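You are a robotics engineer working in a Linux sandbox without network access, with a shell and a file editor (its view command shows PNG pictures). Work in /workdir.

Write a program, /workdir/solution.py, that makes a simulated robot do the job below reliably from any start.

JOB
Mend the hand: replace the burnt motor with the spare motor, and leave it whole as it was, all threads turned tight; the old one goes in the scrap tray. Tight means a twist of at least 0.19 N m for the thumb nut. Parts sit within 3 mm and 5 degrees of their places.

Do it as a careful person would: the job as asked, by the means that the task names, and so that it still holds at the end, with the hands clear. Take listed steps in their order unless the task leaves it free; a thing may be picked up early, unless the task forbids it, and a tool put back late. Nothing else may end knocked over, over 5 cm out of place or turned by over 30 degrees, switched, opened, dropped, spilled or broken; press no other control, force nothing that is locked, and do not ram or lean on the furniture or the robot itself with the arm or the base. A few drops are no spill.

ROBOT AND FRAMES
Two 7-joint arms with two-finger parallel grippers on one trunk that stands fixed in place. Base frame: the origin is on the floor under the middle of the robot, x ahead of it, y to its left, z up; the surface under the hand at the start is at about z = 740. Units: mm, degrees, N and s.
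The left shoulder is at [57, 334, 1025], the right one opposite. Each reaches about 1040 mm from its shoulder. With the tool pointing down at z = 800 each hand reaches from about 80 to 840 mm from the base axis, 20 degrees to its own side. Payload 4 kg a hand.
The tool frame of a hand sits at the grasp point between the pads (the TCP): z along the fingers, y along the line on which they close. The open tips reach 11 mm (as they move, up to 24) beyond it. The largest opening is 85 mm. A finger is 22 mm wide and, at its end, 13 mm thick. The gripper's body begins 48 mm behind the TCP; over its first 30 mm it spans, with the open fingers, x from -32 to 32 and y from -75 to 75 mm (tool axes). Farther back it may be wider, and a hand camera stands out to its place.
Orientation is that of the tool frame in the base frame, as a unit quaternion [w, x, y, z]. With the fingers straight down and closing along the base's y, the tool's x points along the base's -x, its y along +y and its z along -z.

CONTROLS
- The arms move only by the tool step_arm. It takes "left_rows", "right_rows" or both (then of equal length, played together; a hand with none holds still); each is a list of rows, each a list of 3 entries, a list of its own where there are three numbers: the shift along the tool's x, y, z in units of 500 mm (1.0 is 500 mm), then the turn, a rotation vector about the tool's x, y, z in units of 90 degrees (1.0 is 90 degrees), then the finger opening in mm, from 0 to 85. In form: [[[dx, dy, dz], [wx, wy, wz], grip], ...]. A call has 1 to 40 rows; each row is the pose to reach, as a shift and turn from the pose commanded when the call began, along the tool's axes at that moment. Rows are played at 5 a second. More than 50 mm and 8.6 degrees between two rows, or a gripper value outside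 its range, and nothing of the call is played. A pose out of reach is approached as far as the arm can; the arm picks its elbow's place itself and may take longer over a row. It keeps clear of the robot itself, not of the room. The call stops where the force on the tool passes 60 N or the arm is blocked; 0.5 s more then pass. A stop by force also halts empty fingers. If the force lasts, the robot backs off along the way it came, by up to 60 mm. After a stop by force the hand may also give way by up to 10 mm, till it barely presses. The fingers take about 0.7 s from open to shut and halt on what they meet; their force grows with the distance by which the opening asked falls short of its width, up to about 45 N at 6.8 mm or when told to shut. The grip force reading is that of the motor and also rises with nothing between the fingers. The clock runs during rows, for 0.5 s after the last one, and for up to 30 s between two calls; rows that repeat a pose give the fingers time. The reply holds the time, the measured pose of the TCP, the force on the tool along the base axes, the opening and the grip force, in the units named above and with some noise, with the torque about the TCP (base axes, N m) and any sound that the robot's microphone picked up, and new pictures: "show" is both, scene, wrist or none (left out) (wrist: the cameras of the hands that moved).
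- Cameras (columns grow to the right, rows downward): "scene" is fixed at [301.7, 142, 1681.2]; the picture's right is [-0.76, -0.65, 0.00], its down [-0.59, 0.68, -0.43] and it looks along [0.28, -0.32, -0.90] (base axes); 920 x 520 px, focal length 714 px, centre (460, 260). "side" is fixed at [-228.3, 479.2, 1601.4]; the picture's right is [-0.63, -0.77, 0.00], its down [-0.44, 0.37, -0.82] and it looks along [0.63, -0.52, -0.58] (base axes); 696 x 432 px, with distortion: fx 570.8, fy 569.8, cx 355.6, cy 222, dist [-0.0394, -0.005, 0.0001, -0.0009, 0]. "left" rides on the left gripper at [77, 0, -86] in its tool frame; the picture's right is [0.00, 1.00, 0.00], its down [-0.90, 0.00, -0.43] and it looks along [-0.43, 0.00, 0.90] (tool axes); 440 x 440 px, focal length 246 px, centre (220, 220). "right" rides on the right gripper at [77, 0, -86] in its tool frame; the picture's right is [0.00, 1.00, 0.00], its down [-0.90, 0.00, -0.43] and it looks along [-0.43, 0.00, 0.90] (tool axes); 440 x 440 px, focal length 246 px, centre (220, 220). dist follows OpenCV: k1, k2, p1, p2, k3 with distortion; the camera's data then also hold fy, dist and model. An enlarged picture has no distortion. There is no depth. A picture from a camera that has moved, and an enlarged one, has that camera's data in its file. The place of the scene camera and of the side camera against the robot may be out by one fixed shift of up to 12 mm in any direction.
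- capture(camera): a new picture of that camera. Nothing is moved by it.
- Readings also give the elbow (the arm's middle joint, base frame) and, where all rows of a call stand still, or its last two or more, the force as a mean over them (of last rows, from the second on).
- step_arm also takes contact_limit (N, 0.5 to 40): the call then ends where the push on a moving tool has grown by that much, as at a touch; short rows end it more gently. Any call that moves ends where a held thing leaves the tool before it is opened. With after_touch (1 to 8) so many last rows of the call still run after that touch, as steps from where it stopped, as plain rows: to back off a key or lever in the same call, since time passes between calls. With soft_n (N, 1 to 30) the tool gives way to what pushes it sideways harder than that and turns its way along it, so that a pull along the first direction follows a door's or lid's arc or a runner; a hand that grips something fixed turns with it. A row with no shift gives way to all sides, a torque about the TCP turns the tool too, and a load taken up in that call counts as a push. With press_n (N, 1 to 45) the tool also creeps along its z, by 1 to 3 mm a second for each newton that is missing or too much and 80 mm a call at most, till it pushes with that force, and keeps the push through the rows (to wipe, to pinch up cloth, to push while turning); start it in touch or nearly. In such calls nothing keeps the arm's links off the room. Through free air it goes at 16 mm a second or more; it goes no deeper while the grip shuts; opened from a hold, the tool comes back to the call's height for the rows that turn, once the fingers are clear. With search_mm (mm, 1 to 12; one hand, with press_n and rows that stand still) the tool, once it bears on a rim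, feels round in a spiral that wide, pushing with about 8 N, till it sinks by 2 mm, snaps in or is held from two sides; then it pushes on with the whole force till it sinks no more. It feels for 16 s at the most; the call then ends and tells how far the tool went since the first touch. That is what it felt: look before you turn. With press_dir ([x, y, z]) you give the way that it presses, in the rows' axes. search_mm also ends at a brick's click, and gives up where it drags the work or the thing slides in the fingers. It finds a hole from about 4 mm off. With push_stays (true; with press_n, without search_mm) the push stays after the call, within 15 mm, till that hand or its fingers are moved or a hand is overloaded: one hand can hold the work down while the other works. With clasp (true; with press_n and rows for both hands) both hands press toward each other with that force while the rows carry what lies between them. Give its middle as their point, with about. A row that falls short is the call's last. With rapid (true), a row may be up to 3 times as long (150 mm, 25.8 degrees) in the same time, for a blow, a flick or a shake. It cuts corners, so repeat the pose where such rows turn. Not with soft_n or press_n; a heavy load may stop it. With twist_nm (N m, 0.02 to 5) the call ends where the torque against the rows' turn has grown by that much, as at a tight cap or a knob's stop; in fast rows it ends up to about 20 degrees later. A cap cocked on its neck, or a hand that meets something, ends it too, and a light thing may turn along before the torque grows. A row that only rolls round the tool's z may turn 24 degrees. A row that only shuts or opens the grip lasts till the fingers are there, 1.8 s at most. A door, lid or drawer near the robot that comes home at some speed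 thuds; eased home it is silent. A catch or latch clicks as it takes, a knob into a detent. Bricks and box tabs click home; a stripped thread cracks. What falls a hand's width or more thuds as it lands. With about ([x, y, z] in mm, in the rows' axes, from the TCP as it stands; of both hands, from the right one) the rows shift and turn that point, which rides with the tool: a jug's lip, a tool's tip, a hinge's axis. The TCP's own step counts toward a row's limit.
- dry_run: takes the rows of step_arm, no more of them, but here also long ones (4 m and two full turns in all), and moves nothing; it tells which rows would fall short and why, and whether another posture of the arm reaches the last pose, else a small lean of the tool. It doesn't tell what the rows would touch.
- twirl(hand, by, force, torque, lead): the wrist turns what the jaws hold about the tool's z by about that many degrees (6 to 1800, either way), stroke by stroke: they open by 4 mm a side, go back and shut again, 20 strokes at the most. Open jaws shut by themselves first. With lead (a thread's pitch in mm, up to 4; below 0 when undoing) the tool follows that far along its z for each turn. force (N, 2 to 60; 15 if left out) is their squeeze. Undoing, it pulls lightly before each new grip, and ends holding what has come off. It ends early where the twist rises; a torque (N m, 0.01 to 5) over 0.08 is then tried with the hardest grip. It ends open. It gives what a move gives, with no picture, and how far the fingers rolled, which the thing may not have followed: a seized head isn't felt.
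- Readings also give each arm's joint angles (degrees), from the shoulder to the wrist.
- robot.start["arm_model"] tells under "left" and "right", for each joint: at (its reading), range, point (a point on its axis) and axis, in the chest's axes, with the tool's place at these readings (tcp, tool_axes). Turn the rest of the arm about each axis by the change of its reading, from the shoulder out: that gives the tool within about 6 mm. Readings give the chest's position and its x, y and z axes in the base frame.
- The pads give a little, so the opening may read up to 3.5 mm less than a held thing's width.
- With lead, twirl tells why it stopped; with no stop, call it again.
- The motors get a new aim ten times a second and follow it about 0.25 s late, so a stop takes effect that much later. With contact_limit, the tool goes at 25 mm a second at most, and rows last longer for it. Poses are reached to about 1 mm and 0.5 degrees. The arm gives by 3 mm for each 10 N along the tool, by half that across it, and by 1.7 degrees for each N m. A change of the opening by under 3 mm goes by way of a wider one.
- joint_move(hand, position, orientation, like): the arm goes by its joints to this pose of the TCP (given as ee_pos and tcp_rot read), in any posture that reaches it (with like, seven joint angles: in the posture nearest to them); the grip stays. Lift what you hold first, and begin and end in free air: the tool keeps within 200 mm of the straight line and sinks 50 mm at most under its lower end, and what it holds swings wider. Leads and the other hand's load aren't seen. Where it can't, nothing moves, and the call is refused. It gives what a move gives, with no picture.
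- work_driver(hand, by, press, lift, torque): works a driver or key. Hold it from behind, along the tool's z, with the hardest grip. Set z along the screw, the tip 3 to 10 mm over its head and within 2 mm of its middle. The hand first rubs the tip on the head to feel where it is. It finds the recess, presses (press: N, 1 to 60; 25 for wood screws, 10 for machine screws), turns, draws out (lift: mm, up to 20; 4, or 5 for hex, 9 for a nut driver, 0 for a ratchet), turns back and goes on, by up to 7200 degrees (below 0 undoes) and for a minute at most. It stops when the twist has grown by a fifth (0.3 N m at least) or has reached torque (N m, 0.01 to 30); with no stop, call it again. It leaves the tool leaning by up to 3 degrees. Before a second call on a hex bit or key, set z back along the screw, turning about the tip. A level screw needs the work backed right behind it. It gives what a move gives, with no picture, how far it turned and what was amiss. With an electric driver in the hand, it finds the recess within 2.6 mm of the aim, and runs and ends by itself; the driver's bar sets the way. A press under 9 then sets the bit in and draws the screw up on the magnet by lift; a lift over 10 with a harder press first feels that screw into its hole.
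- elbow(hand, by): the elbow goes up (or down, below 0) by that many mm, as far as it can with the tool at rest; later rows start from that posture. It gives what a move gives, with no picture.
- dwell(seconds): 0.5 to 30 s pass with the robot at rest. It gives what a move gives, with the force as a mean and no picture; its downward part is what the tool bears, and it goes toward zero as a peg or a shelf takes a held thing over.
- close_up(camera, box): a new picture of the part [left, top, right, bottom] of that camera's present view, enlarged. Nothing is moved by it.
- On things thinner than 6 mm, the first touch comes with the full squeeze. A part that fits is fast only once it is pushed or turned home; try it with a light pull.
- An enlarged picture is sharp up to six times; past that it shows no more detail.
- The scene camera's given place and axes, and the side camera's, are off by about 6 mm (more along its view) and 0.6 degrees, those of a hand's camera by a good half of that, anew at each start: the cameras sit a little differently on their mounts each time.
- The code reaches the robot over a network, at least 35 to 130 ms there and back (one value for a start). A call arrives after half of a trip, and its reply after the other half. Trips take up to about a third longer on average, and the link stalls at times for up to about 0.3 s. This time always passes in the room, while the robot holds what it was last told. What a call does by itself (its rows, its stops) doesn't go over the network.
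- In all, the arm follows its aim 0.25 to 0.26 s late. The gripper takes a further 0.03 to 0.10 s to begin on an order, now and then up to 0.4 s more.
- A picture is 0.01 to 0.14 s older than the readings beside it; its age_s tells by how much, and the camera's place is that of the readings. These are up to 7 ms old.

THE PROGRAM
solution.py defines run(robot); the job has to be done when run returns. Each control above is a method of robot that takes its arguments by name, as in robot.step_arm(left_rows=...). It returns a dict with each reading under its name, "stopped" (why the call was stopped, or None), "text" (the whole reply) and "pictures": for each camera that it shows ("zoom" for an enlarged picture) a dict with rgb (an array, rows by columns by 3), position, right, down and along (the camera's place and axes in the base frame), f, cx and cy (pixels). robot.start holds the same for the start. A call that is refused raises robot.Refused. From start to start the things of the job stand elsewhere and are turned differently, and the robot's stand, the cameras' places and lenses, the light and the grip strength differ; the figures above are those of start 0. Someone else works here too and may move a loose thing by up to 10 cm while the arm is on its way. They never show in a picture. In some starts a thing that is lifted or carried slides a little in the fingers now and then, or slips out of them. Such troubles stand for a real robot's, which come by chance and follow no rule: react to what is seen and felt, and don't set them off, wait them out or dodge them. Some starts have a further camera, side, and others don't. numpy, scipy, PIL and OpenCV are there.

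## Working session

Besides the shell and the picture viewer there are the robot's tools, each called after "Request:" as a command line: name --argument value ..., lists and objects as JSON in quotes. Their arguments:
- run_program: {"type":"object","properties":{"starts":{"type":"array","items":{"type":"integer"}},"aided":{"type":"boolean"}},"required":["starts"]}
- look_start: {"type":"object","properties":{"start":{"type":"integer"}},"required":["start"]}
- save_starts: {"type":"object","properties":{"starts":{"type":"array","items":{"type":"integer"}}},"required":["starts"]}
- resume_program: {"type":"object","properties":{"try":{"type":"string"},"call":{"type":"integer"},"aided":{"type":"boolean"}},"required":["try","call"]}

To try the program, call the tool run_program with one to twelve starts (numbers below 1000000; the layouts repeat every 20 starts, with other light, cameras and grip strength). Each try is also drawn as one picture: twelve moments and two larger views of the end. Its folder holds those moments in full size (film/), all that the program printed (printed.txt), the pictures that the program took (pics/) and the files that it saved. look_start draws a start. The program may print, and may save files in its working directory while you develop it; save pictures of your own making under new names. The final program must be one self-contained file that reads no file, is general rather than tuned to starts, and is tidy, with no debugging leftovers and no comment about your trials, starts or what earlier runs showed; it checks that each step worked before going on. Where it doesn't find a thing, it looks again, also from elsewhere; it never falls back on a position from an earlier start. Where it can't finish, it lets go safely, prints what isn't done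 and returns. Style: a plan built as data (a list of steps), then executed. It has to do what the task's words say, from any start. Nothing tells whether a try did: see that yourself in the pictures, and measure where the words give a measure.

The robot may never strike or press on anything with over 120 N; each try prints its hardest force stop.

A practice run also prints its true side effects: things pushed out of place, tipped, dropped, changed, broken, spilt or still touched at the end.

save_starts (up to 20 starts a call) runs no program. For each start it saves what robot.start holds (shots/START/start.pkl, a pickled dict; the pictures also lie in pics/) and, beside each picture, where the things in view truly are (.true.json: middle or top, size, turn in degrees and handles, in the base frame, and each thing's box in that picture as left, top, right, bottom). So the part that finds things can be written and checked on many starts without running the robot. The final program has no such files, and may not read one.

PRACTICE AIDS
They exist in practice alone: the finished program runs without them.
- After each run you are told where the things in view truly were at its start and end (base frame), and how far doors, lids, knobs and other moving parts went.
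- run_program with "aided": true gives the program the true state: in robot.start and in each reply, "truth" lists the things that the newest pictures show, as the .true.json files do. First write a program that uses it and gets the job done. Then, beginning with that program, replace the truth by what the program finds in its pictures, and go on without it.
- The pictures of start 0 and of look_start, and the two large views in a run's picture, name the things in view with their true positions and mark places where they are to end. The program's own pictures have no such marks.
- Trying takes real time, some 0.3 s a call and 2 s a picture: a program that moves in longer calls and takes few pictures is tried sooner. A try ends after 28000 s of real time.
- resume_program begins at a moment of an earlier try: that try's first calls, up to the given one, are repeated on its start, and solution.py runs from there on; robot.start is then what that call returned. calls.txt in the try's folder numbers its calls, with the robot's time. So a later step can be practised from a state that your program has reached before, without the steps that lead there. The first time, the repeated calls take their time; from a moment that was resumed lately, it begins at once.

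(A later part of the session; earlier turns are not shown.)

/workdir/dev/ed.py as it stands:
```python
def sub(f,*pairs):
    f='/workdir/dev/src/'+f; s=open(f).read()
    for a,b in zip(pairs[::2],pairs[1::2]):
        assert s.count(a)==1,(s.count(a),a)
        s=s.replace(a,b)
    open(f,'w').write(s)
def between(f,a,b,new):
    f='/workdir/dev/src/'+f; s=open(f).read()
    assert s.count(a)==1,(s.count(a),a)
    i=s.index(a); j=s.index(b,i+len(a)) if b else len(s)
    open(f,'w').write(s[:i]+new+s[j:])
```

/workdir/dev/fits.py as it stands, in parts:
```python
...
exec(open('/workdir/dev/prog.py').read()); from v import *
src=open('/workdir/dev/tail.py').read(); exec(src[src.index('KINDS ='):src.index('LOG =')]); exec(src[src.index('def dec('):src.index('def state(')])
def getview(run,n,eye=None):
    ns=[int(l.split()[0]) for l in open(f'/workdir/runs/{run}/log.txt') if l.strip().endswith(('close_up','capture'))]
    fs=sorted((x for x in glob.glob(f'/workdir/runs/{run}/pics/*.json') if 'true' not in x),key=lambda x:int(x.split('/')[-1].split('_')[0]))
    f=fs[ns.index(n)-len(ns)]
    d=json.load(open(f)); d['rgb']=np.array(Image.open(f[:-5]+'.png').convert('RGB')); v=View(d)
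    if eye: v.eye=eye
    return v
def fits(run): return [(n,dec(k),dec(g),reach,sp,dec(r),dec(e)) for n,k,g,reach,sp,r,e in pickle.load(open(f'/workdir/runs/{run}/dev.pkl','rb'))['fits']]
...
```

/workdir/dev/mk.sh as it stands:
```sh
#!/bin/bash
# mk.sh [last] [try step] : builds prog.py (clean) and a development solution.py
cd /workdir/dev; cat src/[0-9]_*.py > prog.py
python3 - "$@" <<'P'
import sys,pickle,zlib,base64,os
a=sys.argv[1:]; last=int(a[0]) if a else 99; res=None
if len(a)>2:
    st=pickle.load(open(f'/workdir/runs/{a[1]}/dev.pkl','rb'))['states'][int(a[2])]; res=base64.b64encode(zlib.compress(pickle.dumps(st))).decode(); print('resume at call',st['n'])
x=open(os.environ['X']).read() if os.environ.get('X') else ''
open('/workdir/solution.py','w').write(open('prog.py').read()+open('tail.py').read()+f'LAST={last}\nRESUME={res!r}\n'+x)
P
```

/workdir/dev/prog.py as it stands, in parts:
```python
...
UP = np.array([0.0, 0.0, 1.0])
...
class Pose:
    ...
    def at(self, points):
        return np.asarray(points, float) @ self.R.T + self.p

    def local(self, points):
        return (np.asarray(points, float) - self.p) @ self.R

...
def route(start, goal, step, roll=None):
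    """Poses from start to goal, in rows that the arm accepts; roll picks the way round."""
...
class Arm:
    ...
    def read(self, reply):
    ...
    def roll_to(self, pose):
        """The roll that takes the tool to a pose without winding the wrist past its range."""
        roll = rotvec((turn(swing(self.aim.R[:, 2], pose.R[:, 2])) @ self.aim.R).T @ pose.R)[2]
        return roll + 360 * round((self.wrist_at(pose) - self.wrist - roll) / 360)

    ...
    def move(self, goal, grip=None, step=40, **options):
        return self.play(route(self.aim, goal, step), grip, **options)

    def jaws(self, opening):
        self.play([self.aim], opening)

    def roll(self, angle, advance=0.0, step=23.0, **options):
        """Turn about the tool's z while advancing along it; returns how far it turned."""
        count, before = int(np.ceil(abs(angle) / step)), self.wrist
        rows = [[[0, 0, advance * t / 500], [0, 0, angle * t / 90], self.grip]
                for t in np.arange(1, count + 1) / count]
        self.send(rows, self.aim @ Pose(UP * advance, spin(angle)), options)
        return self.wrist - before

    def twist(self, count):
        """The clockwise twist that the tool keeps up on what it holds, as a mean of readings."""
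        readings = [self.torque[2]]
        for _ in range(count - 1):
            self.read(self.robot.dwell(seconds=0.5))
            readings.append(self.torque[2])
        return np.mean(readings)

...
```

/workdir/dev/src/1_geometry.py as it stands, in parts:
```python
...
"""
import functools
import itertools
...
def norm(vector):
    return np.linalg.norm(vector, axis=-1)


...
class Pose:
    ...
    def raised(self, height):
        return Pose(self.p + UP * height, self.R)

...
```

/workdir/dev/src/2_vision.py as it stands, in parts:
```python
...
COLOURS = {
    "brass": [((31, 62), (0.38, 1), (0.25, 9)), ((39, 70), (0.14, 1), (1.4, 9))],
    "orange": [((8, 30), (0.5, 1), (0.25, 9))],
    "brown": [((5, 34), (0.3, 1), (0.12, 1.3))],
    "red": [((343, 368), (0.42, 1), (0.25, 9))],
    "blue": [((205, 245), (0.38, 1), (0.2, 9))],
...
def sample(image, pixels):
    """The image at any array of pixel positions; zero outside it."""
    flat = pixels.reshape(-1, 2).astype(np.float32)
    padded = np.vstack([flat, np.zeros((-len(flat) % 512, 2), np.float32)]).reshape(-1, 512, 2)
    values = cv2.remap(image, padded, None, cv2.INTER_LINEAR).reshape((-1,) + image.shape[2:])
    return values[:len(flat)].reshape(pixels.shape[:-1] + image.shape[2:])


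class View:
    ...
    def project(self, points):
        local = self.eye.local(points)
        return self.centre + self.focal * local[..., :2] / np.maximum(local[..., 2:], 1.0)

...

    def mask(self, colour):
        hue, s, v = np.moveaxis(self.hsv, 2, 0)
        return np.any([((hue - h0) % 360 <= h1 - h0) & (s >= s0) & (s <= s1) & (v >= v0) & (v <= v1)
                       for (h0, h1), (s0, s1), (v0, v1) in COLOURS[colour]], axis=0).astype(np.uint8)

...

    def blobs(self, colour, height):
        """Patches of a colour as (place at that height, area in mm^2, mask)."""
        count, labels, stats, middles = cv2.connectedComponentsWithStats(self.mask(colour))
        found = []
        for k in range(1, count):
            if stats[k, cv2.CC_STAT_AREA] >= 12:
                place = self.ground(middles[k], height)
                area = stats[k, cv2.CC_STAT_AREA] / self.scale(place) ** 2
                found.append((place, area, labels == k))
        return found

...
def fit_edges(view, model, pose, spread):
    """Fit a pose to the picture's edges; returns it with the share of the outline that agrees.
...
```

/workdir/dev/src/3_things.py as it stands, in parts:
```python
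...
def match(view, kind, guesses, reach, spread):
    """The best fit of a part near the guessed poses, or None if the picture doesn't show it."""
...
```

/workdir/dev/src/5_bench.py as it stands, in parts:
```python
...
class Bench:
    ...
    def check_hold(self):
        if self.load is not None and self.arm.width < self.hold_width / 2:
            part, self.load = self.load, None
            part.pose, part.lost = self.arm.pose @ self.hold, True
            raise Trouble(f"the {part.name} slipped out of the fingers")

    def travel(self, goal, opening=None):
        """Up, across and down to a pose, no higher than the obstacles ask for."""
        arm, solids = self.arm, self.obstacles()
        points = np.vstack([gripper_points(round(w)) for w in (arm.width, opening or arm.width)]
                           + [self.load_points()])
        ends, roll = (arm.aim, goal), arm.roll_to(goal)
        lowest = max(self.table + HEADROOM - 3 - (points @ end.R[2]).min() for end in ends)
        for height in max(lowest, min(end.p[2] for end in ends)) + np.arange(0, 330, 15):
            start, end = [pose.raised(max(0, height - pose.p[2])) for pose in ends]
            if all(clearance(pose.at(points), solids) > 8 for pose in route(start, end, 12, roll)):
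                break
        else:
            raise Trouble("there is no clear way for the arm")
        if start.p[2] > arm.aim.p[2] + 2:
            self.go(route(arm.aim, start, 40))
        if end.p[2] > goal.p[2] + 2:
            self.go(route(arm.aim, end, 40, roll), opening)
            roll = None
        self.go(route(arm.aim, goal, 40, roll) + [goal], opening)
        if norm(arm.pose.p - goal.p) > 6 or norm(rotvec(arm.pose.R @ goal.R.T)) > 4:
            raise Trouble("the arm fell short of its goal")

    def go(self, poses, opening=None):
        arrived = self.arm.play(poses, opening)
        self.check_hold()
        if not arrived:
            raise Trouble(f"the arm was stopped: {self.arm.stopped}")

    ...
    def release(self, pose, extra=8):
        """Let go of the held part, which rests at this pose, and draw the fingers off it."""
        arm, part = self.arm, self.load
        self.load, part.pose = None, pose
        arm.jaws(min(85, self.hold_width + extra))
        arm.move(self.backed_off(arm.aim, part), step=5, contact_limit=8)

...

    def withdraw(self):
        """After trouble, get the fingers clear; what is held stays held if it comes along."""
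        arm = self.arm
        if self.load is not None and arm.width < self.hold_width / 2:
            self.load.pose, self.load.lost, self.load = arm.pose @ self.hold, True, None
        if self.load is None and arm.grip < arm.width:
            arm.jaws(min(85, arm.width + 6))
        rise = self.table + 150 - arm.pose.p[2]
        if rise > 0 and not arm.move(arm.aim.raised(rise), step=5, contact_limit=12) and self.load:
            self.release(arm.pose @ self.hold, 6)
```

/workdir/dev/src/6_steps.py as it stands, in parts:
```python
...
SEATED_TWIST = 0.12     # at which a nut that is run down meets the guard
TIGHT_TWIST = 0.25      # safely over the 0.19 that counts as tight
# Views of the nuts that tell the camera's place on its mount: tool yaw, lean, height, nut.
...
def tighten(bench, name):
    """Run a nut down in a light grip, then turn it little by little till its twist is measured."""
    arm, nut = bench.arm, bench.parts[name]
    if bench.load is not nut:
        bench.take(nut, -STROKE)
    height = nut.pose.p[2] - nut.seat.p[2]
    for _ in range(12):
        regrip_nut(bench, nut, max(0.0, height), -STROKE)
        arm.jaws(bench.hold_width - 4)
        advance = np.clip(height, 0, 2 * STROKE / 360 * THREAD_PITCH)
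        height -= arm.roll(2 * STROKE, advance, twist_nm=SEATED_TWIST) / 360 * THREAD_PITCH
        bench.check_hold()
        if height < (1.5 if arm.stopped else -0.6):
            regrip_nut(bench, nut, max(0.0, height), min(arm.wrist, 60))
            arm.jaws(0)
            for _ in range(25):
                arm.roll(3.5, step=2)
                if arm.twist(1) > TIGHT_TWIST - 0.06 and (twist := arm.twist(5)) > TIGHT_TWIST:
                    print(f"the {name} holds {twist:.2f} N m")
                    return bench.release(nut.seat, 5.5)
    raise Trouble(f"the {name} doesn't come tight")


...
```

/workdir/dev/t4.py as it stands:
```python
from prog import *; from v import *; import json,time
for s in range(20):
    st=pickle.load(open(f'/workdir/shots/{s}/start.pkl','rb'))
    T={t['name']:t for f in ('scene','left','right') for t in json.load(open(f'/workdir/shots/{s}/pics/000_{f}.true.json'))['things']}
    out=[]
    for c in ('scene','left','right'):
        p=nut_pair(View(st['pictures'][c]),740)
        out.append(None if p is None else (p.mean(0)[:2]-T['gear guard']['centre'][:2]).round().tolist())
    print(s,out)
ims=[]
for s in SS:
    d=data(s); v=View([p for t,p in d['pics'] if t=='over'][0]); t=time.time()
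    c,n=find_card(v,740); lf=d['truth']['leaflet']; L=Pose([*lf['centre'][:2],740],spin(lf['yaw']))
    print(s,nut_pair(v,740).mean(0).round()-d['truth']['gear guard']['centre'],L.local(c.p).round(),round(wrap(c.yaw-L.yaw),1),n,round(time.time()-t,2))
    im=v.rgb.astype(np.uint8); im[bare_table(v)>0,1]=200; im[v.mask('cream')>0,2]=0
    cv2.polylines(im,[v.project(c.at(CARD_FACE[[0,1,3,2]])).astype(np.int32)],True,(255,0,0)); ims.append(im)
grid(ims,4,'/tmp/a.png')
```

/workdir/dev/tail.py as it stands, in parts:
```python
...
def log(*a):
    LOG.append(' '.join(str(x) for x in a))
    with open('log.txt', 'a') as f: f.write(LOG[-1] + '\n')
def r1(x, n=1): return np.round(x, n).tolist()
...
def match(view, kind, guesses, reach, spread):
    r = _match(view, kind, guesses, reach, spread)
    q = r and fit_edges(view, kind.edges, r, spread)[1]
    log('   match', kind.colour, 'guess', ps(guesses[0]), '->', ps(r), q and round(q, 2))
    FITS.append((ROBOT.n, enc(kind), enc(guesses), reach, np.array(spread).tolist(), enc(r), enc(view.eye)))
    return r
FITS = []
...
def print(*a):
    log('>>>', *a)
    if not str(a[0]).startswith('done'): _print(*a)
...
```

```bash
cd /workdir/runs; for s in 17 21 22 23 28 32 38; do grep "tighten/roll\|holds 0" 013_start$s/log.txt | awk '/holds/{print "=>",$(NF-2); next} $4==2{printf "%s ", $(NF-3); next} /torque grew/{for(i=1;i<=NF;i++) if($i=="T") printf "[stop %s] ", $(i+1)}'; done; grep -B14 -A8 "fit/insert 2" 013_start23/log.txt | cut -c1-200 | tail -14;  grep -B6 -A3 "fit/insert 2" 013_start32/log.txt | cut -c1-200
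```

```text
[stop -0.06] 0.05 0.06 0.05 0.08 0.04 0.06 0.13 0.22 0.23 0.24 0.39 0.43 0.47 => 0.28
[stop -0.22] 0.24 0.36 0.34 0.39 0.45 => 0.25
[stop -0.19] 0.18 0.23 0.24 0.33 0.46 => 0.27
[stop 0.03] 0.08 0.11 0.2 0.14 0.07 0.06 0.17 0.29 0.32 0.33 0.41 0.32 0.47 0.47 => 0.35
[stop -0.1] 0.21 0.21 0.33 0.17 0.36 0.43 0.45 => 0.31
[stop -0.13] 0.17 0.23 0.17 0.15 0.3 0.48 0.51 0.51 => 0.27
[stop -0.03] 0.05 0.1 0.05 -0.01 0.14 0.11 0.16 0.2 0.22 0.33 0.41 0.46 => 0.27
[stop -0.02] 0.04 0.07 0.03 0.08 0.08 0.14 0.15 0.2 0.28 0.39 0.4 0.38 0.5 => 0.27
[stop -0.04] 0.05 0.03 0.1 0.11 0.17 0.12 0.24 0.25 0.29 0.39 0.38 => 0.26
[stop -0.06] 0.1 0.09 0.11 0.06 -0.02 0.12 0.2 0.28 0.34 0.34 0.3 0.42 0.54 => 0.31
[stop -0.11] 0.13 0.21 0.19 0.33 0.29 0.16 0.36 => 0.26
[stop 0.04] 0.17 0.36 0.39 0.43 0.44 => 0.26
[stop 0.02] 0.14 0.16 0.35 0.37 0.34 0.31 0.26 -0.05 0.13 0.08 0.08 0.08 0.48 => 0.28
[stop -0.13] 0.15 0.22 0.24 0.22 0.4 0.48 => 0.30
202 fit/insert/set_down/see_hold/close_up close_up
   match orange guess ([566.9, 104.6, 830.9], -87.1, 0.1) -> ([567.2, 103.1, 831.3], -85.2, 0.1) 0.9
   match orange guess ([566.9, 104.6, 830.9], -87.1, 0.1) -> ([567.2, 103.1, 831.3], -85.2, 0.1) 0.9
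   hold [1.0, 0.0, 25.1] -> [-0.6, 0.2, 24.7] turn [-0.0, 0.1, -1.9]
203 411.3 fit/insert/set_down/creep 17 [567.2, 105.6, 844.5] y-89.0 l0.2 q -80.7 F [-0.1, 1.3, 0.8] T 0.02 w 23.9 52.8 stopped in row 12 : TOUCH; the commanded pose now lies on the row's line, as far 
204 417.9 fit/insert 2 [565.0, 105.1, 834.8] y-89.0 l0.5 q -80.3 F [0.8, 0.2, 0.5] T 0.03 w 23.9 52.8 the left tool went since the first touch: [-2.6, -0.3, -9.4] | stopped in row 2 : it sank and bear
205 418.9 fit/release/jaws 1 [565.0, 105.2, 834.8] y-89.0 l0.5 q -80.3 F [-0.4, 0.2, 0.1] T -0.03 w 32.1 0.1 
206 420.5 fit/release/move 5 [564.8, 105.2, 858.2] y-89.0 l0.5 q -81.5 F [-0.4, -0.1, 0.0] T -0.02 w 32.1 0.0 
207 fit/see/close_up close_up
   match orange guess ([566.7, 104.6, 811.6], -87.4, 0.0) -> ([565.6, 105.5, 811.6], -86.8, 0.0) 0.94
>>> done: fit the gear
===== 10 fit the guard after call 207
208 422.0 fit/fetch/take/travel 1 [563.2, 105.2, 881.8] y-89.0 l0.5 q -82.7 F [-0.2, -0.3, 0.6] T 0.03 w 32.1 0.1 
209 424.2 fit/fetch/take/travel 8 [657.0, 381.4, 880.2] y-89.8 l0.3 q -57.8 F [-0.1, -1.2, -0.5] T -0.01 w 29.9 0.0 
198 417.4 fit/insert/set_down/travel 12 [568.2, 14.2, 888.1] y-89.8 l0.2 q -98.0 F [0.2, -0.3, -0.5] T -0.03 w 18.1 43.5 
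199 418.6 fit/insert/set_down/travel 3 [567.6, 16.3, 847.4] y-90.1 l0.3 q -96.2 F [0.3, 0.0, -1.1] T 0.0 w 18.1 43.7 
200 fit/insert/set_down/see_hold/close_up close_up
   match blue guess ([567.4, 15.9, 798.7], -90.1, 0.3) -> ([568.0, 15.4, 798.7], -90.3, 0.3) 0.74
   hold [-0.5, -0.0, 48.7] -> [-0.5, -0.0, 48.7] turn [0.0, 0.0, 0.0]
201 422.3 fit/insert/set_down/creep 21 [566.8, 14.7, 831.7] y-90.0 l0.4 q -95.9 F [-1.4, 0.2, 0.2] T 0.02 w 18.1 44.2 stopped in row 13 : TOUCH; the commanded pose now lies on the row's line, as far a
202 440.3 fit/insert 2 [565.5, 15.0, 822.0] y-90.1 l0.4 q -95.8 F [0.4, -0.5, 2.5] T 0.03 w 18.1 43.9 the left tool went since the first touch: [-1.2, -0.2, 0.0]
203 441.4 fit/release/jaws 1 [563.5, 14.7, 819.2] y-90.1 l0.3 q -96.0 F [0.0, -0.3, -0.2] T -0.01 w 25.7 0.1 
204 443.4 fit/release/move 7 [564.0, 15.4, 851.6] y-90.1 l0.3 q -97.2 F [1.2, -0.5, -0.3] T 0.01 w 25.7 0.1 
205 fit/see/close_up close_up
```

```bash
cd /workdir/dev; cat > /tmp/e.py <<'P'
from ed import *
between('2_vision.py','    def mask(self, colour):','    def blobs(','''    def mask(self, colour, faint=False):
        """Where the colour shows; with faint, also where glare or shadow has washed it out."""
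        hue, s, v = np.moveaxis(self.hsv, 2, 0)
        ranges = COLOURS[colour]
        if faint:
            ranges = [(hues, (0.1, 1), (0, 9)) if saturations[0] else (hues, (0, 1), (0, 0.75))
                      for hues, saturations, _ in ranges]
        return np.any([((hue - h0) % 360 <= h1 - h0) & (s >= s0) & (s <= s1) & (v >= v0) & (v <= v1)
                       for (h0, h1), (s0, s1), (v0, v1) in ranges], axis=0).astype(np.uint8)

    def share(self, colour, points):
        """The share of these points that show the colour, however faintly."""
        return float(np.mean(sample(self.mask(colour, faint=True), self.project(points))))

''')
sub('6_steps.py','TIGHT_TWIST = 0.25 ','TIGHT_TWIST = 0.27 ','if arm.twist(1) > TIGHT_TWIST - 0.06 and (twist := arm.twist(5)) > TIGHT_TWIST:','if arm.twist(1) > TIGHT_TWIST and (twist := arm.twist(2)) > TIGHT_TWIST:',
'arm.roll(3.5, step=2)','arm.roll(3, step=1.5)','for _ in range(25):','for _ in range(30):','holds {twist:.2f}','is turned to {twist:.2f}')
sub('5_bench.py','''        ends, roll = (arm.aim, goal), arm.roll_to(goal)
''','''        ends, roll, step = (arm.aim, goal), arm.roll_to(goal), 25 if self.load else 40
''','self.go(route(arm.aim, start, 40))','self.go(route(arm.aim, start, step))','route(arm.aim, end, 40, roll)','route(arm.aim, end, step, roll)','route(arm.aim, goal, 40, roll)','route(arm.aim, goal, step, roll)',
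'''        if self.load is not None and self.arm.width < self.hold_width / 2:
''','''        if self.load and (self.arm.width < self.hold_width / 2 or "left the tool" in str(self.arm.stopped)):
''')
between('5_bench.py','    def withdraw(self):',None,'''    def withdraw(self):
        """After trouble, get the fingers clear; what is held stays held if it comes along."""
        arm = self.arm
        arm.jaws(arm.grip)
        with contextlib.suppress(Trouble):
            self.check_hold()
        if self.load is None and arm.grip < arm.width + 1:
            arm.jaws(min(85, arm.width + 6))
        rise = self.table + 150 - arm.pose.p[2]
        if rise > 0 and not arm.move(arm.aim.raised(rise), step=5, contact_limit=12):
            with contextlib.suppress(Trouble):
                self.check_hold()
            if self.load:
                self.release(arm.pose @ self.hold, 6)


''')
sub('1_geometry.py','import functools','import contextlib\nimport functools')
P
PYTHONPATH=. python3 /tmp/e.py; ./mk.sh; cat t6.py; cat > t7.py <<'P'
# re-run every stored match with the present code; print those that changed or are weak
from fits import *
from multiprocessing import Pool
def one(run):
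    out=[]; ag={}
    for n,k,g,reach,sp,r,e in fits(run):
        v=getview(run,n,e); q=match(v,k,g,reach,sp); a=q and fit_edges(v,k.edges,q,sp)[1]
        ag.setdefault(k.colour,[]).append(a or 0)
        if (q is None)!=(r is None) or q is None or norm(q.p-r.p)>0.7: out.append(f'{run}:{n} {k.colour} old {r and (r.p-g[0].p).round(1)} new {q and (q.p-g[0].p).round(1)} {a and round(a,2)}')
    out.append(run+' min '+str({c:round(min([x for x in a if x] or [0]),2) for c,a in ag.items()}))
    return '\n'.join(out)
print('\n'.join(Pool(4).map(one,sys.argv[1:])))
P
nproc; time python3 t7.py 013_start{17,20,21,22,23,28,32,38}
```

```text
from fits import *
import re
rows=[]
for run in sys.argv[2:]:
    L={int(l.split()[0]):l.split()[1] for l in open(f'/workdir/runs/{run}/log.txt') if l.strip().endswith('close_up')}
    for n,k,g,reach,sp,r,e in fits(run):
        if k.colour not in sys.argv[1] or 'calibrate' in L[n]: continue
        v=getview(run,n,e); p=match(v,k,g,reach,sp)
        d=p and g[0].inverse()@p
        print(run[9:],n,k.colour,L[n].split('/')[-2],p and (d.p.round(1),rotvec(d.R).round(1),round(fit_edges(v,k.edges,p,sp)[1],2),[round(v.share(c,p.at(P)),2) for c,P in k.marks]))
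2
013_start17 min {'brass': 0.84, 'blue': 0.72, 'black': 0.58, 'orange': 0.87, 'brown': 0.76}
013_start20:179 blue old None new [ 0.4 -0.3  0. ] 0.81
013_start20:185 blue old None new [ 0.3 -0.2  0.3] 0.89
013_start20:191 blue old None new [ 0.3 -0.1  0.3] 0.92
013_start20:198 blue old None new [-0.2  0.3 -0. ] 0.8
013_start20:204 blue old None new [0.2 0.  0.3] 0.92
013_start20:210 blue old None new [0.3 0.2 0.3] 0.94
013_start20:217 blue old None new [ 0.3 -0.1  0.3] 0.92
013_start20:223 blue old None new [-0.1 -0.3 -0. ] 0.8
013_start20:229 blue old None new [0.1 0.3 0. ] 0.8
013_start20:236 blue old None new [0.1 0.1 0.3] 0.89
013_start20:242 blue old None new [0.2 0.  0. ] 0.83
013_start20:248 blue old None new [ 0.1  0.2 -0. ] 0.79
013_start20:255 blue old None new [ 0.4 -0.2  0.3] 0.94
013_start20:261 blue old None new [ 0.7 -0.   0.3] 0.93
013_start20:267 blue old None new [ 0.1  0.2 -0. ] 0.82
013_start20 min {'brass': 0.64, 'blue': 0.64, 'black': 0.6, 'orange': 0.91, 'brown': 0.72}
013_start21 min {'brass': 0.7, 'blue': 0.66, 'black': 0.5, 'orange': 0.85, 'brown': 0.69}
013_start22 min {'brass': 0.87, 'blue': 0.68, 'black': 0.52, 'orange': 0.89, 'brown': 0.68}
013_start23:390 brass old None new None None
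013_start23:396 brass old None new None None
013_start23:402 brass old None new None None
013_start23:408 brass old None new None None
013_start23:414 brass old None new None None
013_start23 min {'brass': 0.68, 'blue': 0.63, 'black': 0.54, 'orange': 0.9, 'brown': 0.72}
013_start28:192 blue old None new [-0.2 -0.4 -0.2] 0.7
013_start28:192 blue old None new [-0.2 -0.4 -0.2] 0.7
013_start28 min {'brass': 0.66, 'blue': 0.64, 'black': 0.51, 'orange': 0.86, 'brown': 0.65}
013_start32:188 blue old None new [ 0.4 -0.2  0.2] 0.73
013_start32:188 blue old None new [ 0.4 -0.1  0.1] 0.72
013_start32 min {'brass': 0.81, 'blue': 0.72, 'black': 0.5, 'orange': 0.88, 'brown': 0.71}
013_start38:199 blue old None new [-0.3 -0.9 -0.8] 0.7
013_start38:199 blue old [-0.5 -4.4 -0.5] new [-0.2  4.3 -2.5] 0.71
013_start38:206 blue old None new [ 0.5  1.  -0.3] 0.57
013_start38:206 blue old None new [ 0.5  4.1 -0.3] 0.71
013_start38:213 blue old None new [0.2 1.2 0.2] 0.61
013_start38:213 blue old None new [ 0.2  9.6 -2. ] 0.62
013_start38:220 blue old None new [0.4 2.4 0.3] 0.66
013_start38:220 blue old None new [0.4 4.  0.2] 0.66
013_start38:232 blue old None new [-0.2 -0.8 -0.7] 0.7
013_start38 min {'brass': 0.72, 'blue': 0.57, 'black': 0.5, 'orange': 0.88, 'brown': 0.68}
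real	0m36.025s
user	1m3.405s
sys	0m1.344s
```

```bash
cd /workdir/dev; python3 -c "
import json; d=json.load(open('/workdir/shots/3/pics/000_scene.true.json')); print(d.keys()); print(d['things'][:3])"
cat > /tmp/e.py <<'P'
from ed import *
sub('2_vision.py','((39, 70), (0.14, 1), (1.4, 9))','((39, 80), (0.14, 1), (1.3, 9))',
'''        return float(np.mean(sample(self.mask(colour, faint=True), self.project(points))))
''','''        glare = (self.rgb[..., :2].min(2) > 248) & (colour == "brass")
        return float(np.mean(sample(self.mask(colour, faint=True) | glare, self.project(points))))
''')
P
PYTHONPATH=. python3 /tmp/e.py
python3 - <<'P'
s=open('/workdir/dev/tail.py').read()
s=s.replace("""    FITS.append(""","""    T = getattr(ROBOT, '__dict__').get('truth')
    if T and r is not None:
        mid = r.at(UP * {'brass': 7, 'orange': 6, 'black': 11}.get(kind.colour, 24)); t = min(T, key=lambda t: norm(np.array(t['centre']) - mid))
        log('      truth', t['name'], t['centre'], t.get('yaw'), 'fit-true', r1(mid - t['centre']), 'guess-true', r1(guesses[0].at(r.local(mid)) - t['centre']))
    FITS.append(""")
open('/workdir/dev/tail.py','w').write(s)
P
./mk.sh; python3 t7.py 013_start23 | tail -3; python3 t4.py | head -20 | tr '\n' ' '
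```

```text
dict_keys(['time_s', 'things'])
[{'name': 'finger motor', 'centre': [614.0, 114.0, 798.0], 'size': [34.0, 18.0, 48.0], 'yaw': -90.0, 'tilt': 0, 'foot_top_z': [774.0, 821.0], 'box': [338, 247, 358, 273]}, {'name': 'spare motor', 'centre': [451.0, 33.0, 764.0], 'size': [34.0, 18.0, 48.0], 'yaw': -54.0, 'tilt': 0, 'foot_top_z': [740.0, 787.0], 'box': [477, 294, 495, 326]}, {'name': 'drive gear', 'centre': [566.0, 105.0, 818.0], 'size': [25.0, 24.0, 12.0], 'yaw': -90.0, 'tilt': 0, 'foot_top_z': [812.0, 824.0], 'box': [371, 266, 393, 288]}]
013_start23:408 brass old None new [ 0.3 -0.5  0.1] 0.94
013_start23:414 brass old None new [-0.1 -0.6  0. ] 0.95
013_start23 min {'brass': 0.68, 'blue': 0.63, 'black': 0.54, 'orange': 0.9, 'brown': 0.72}
0 [[-10.0, -5.0], [-6.0, 0.0], None] 1 [[5.0, 1.0], [4.0, -5.0], [3.0, -2.0]] 2 [[-5.0, 5.0], [-0.0, 0.0], [-3.0, -5.0]] 3 [[6.0, 10.0], [-0.0, 0.0], None] 4 [[16.0, 6.0], [0.0, -1.0], [-5.0, -7.0]] 5 [[1.0, 3.0], None, None] 6 [[12.0, -1.0], [-5.0, -2.0], [-5.0, -4.0]] 7 [[0.0, 6.0], [0.0, 8.0], [-2.0, -3.0]] 8 [[-11.0, -1.0], [-3.0, -4.0], [-3.0, 5.0]] 9 [[2.0, -7.0], [-4.0, 1.0], [-2.0, 9.0]] 10 [[2.0, 6.0], None, None] 11 [[1.0, 2.0], [-3.0, 3.0], None] 12 [[8.0, -6.0], [-2.0, -3.0], [-3.0, -9.0]] 13 [[-4.0, 7.0], [2.0, 0.0], [2.0, -0.0]] 14 [None, [-0.0, 7.0], [-0.0, -4.0]] 15 [[-1.0, 0.0], [2.0, 1.0], [-4.0, -6.0]] 16 [[2.0, 4.0], [-3.0, 5.0], [0.0, 1.0]] 17 [[10.0, -8.0], None, None] 18 [[2.0, -18.0], None, None] 19 [[-1.0, 5.0], [-1.0, 3.0], None] 
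```

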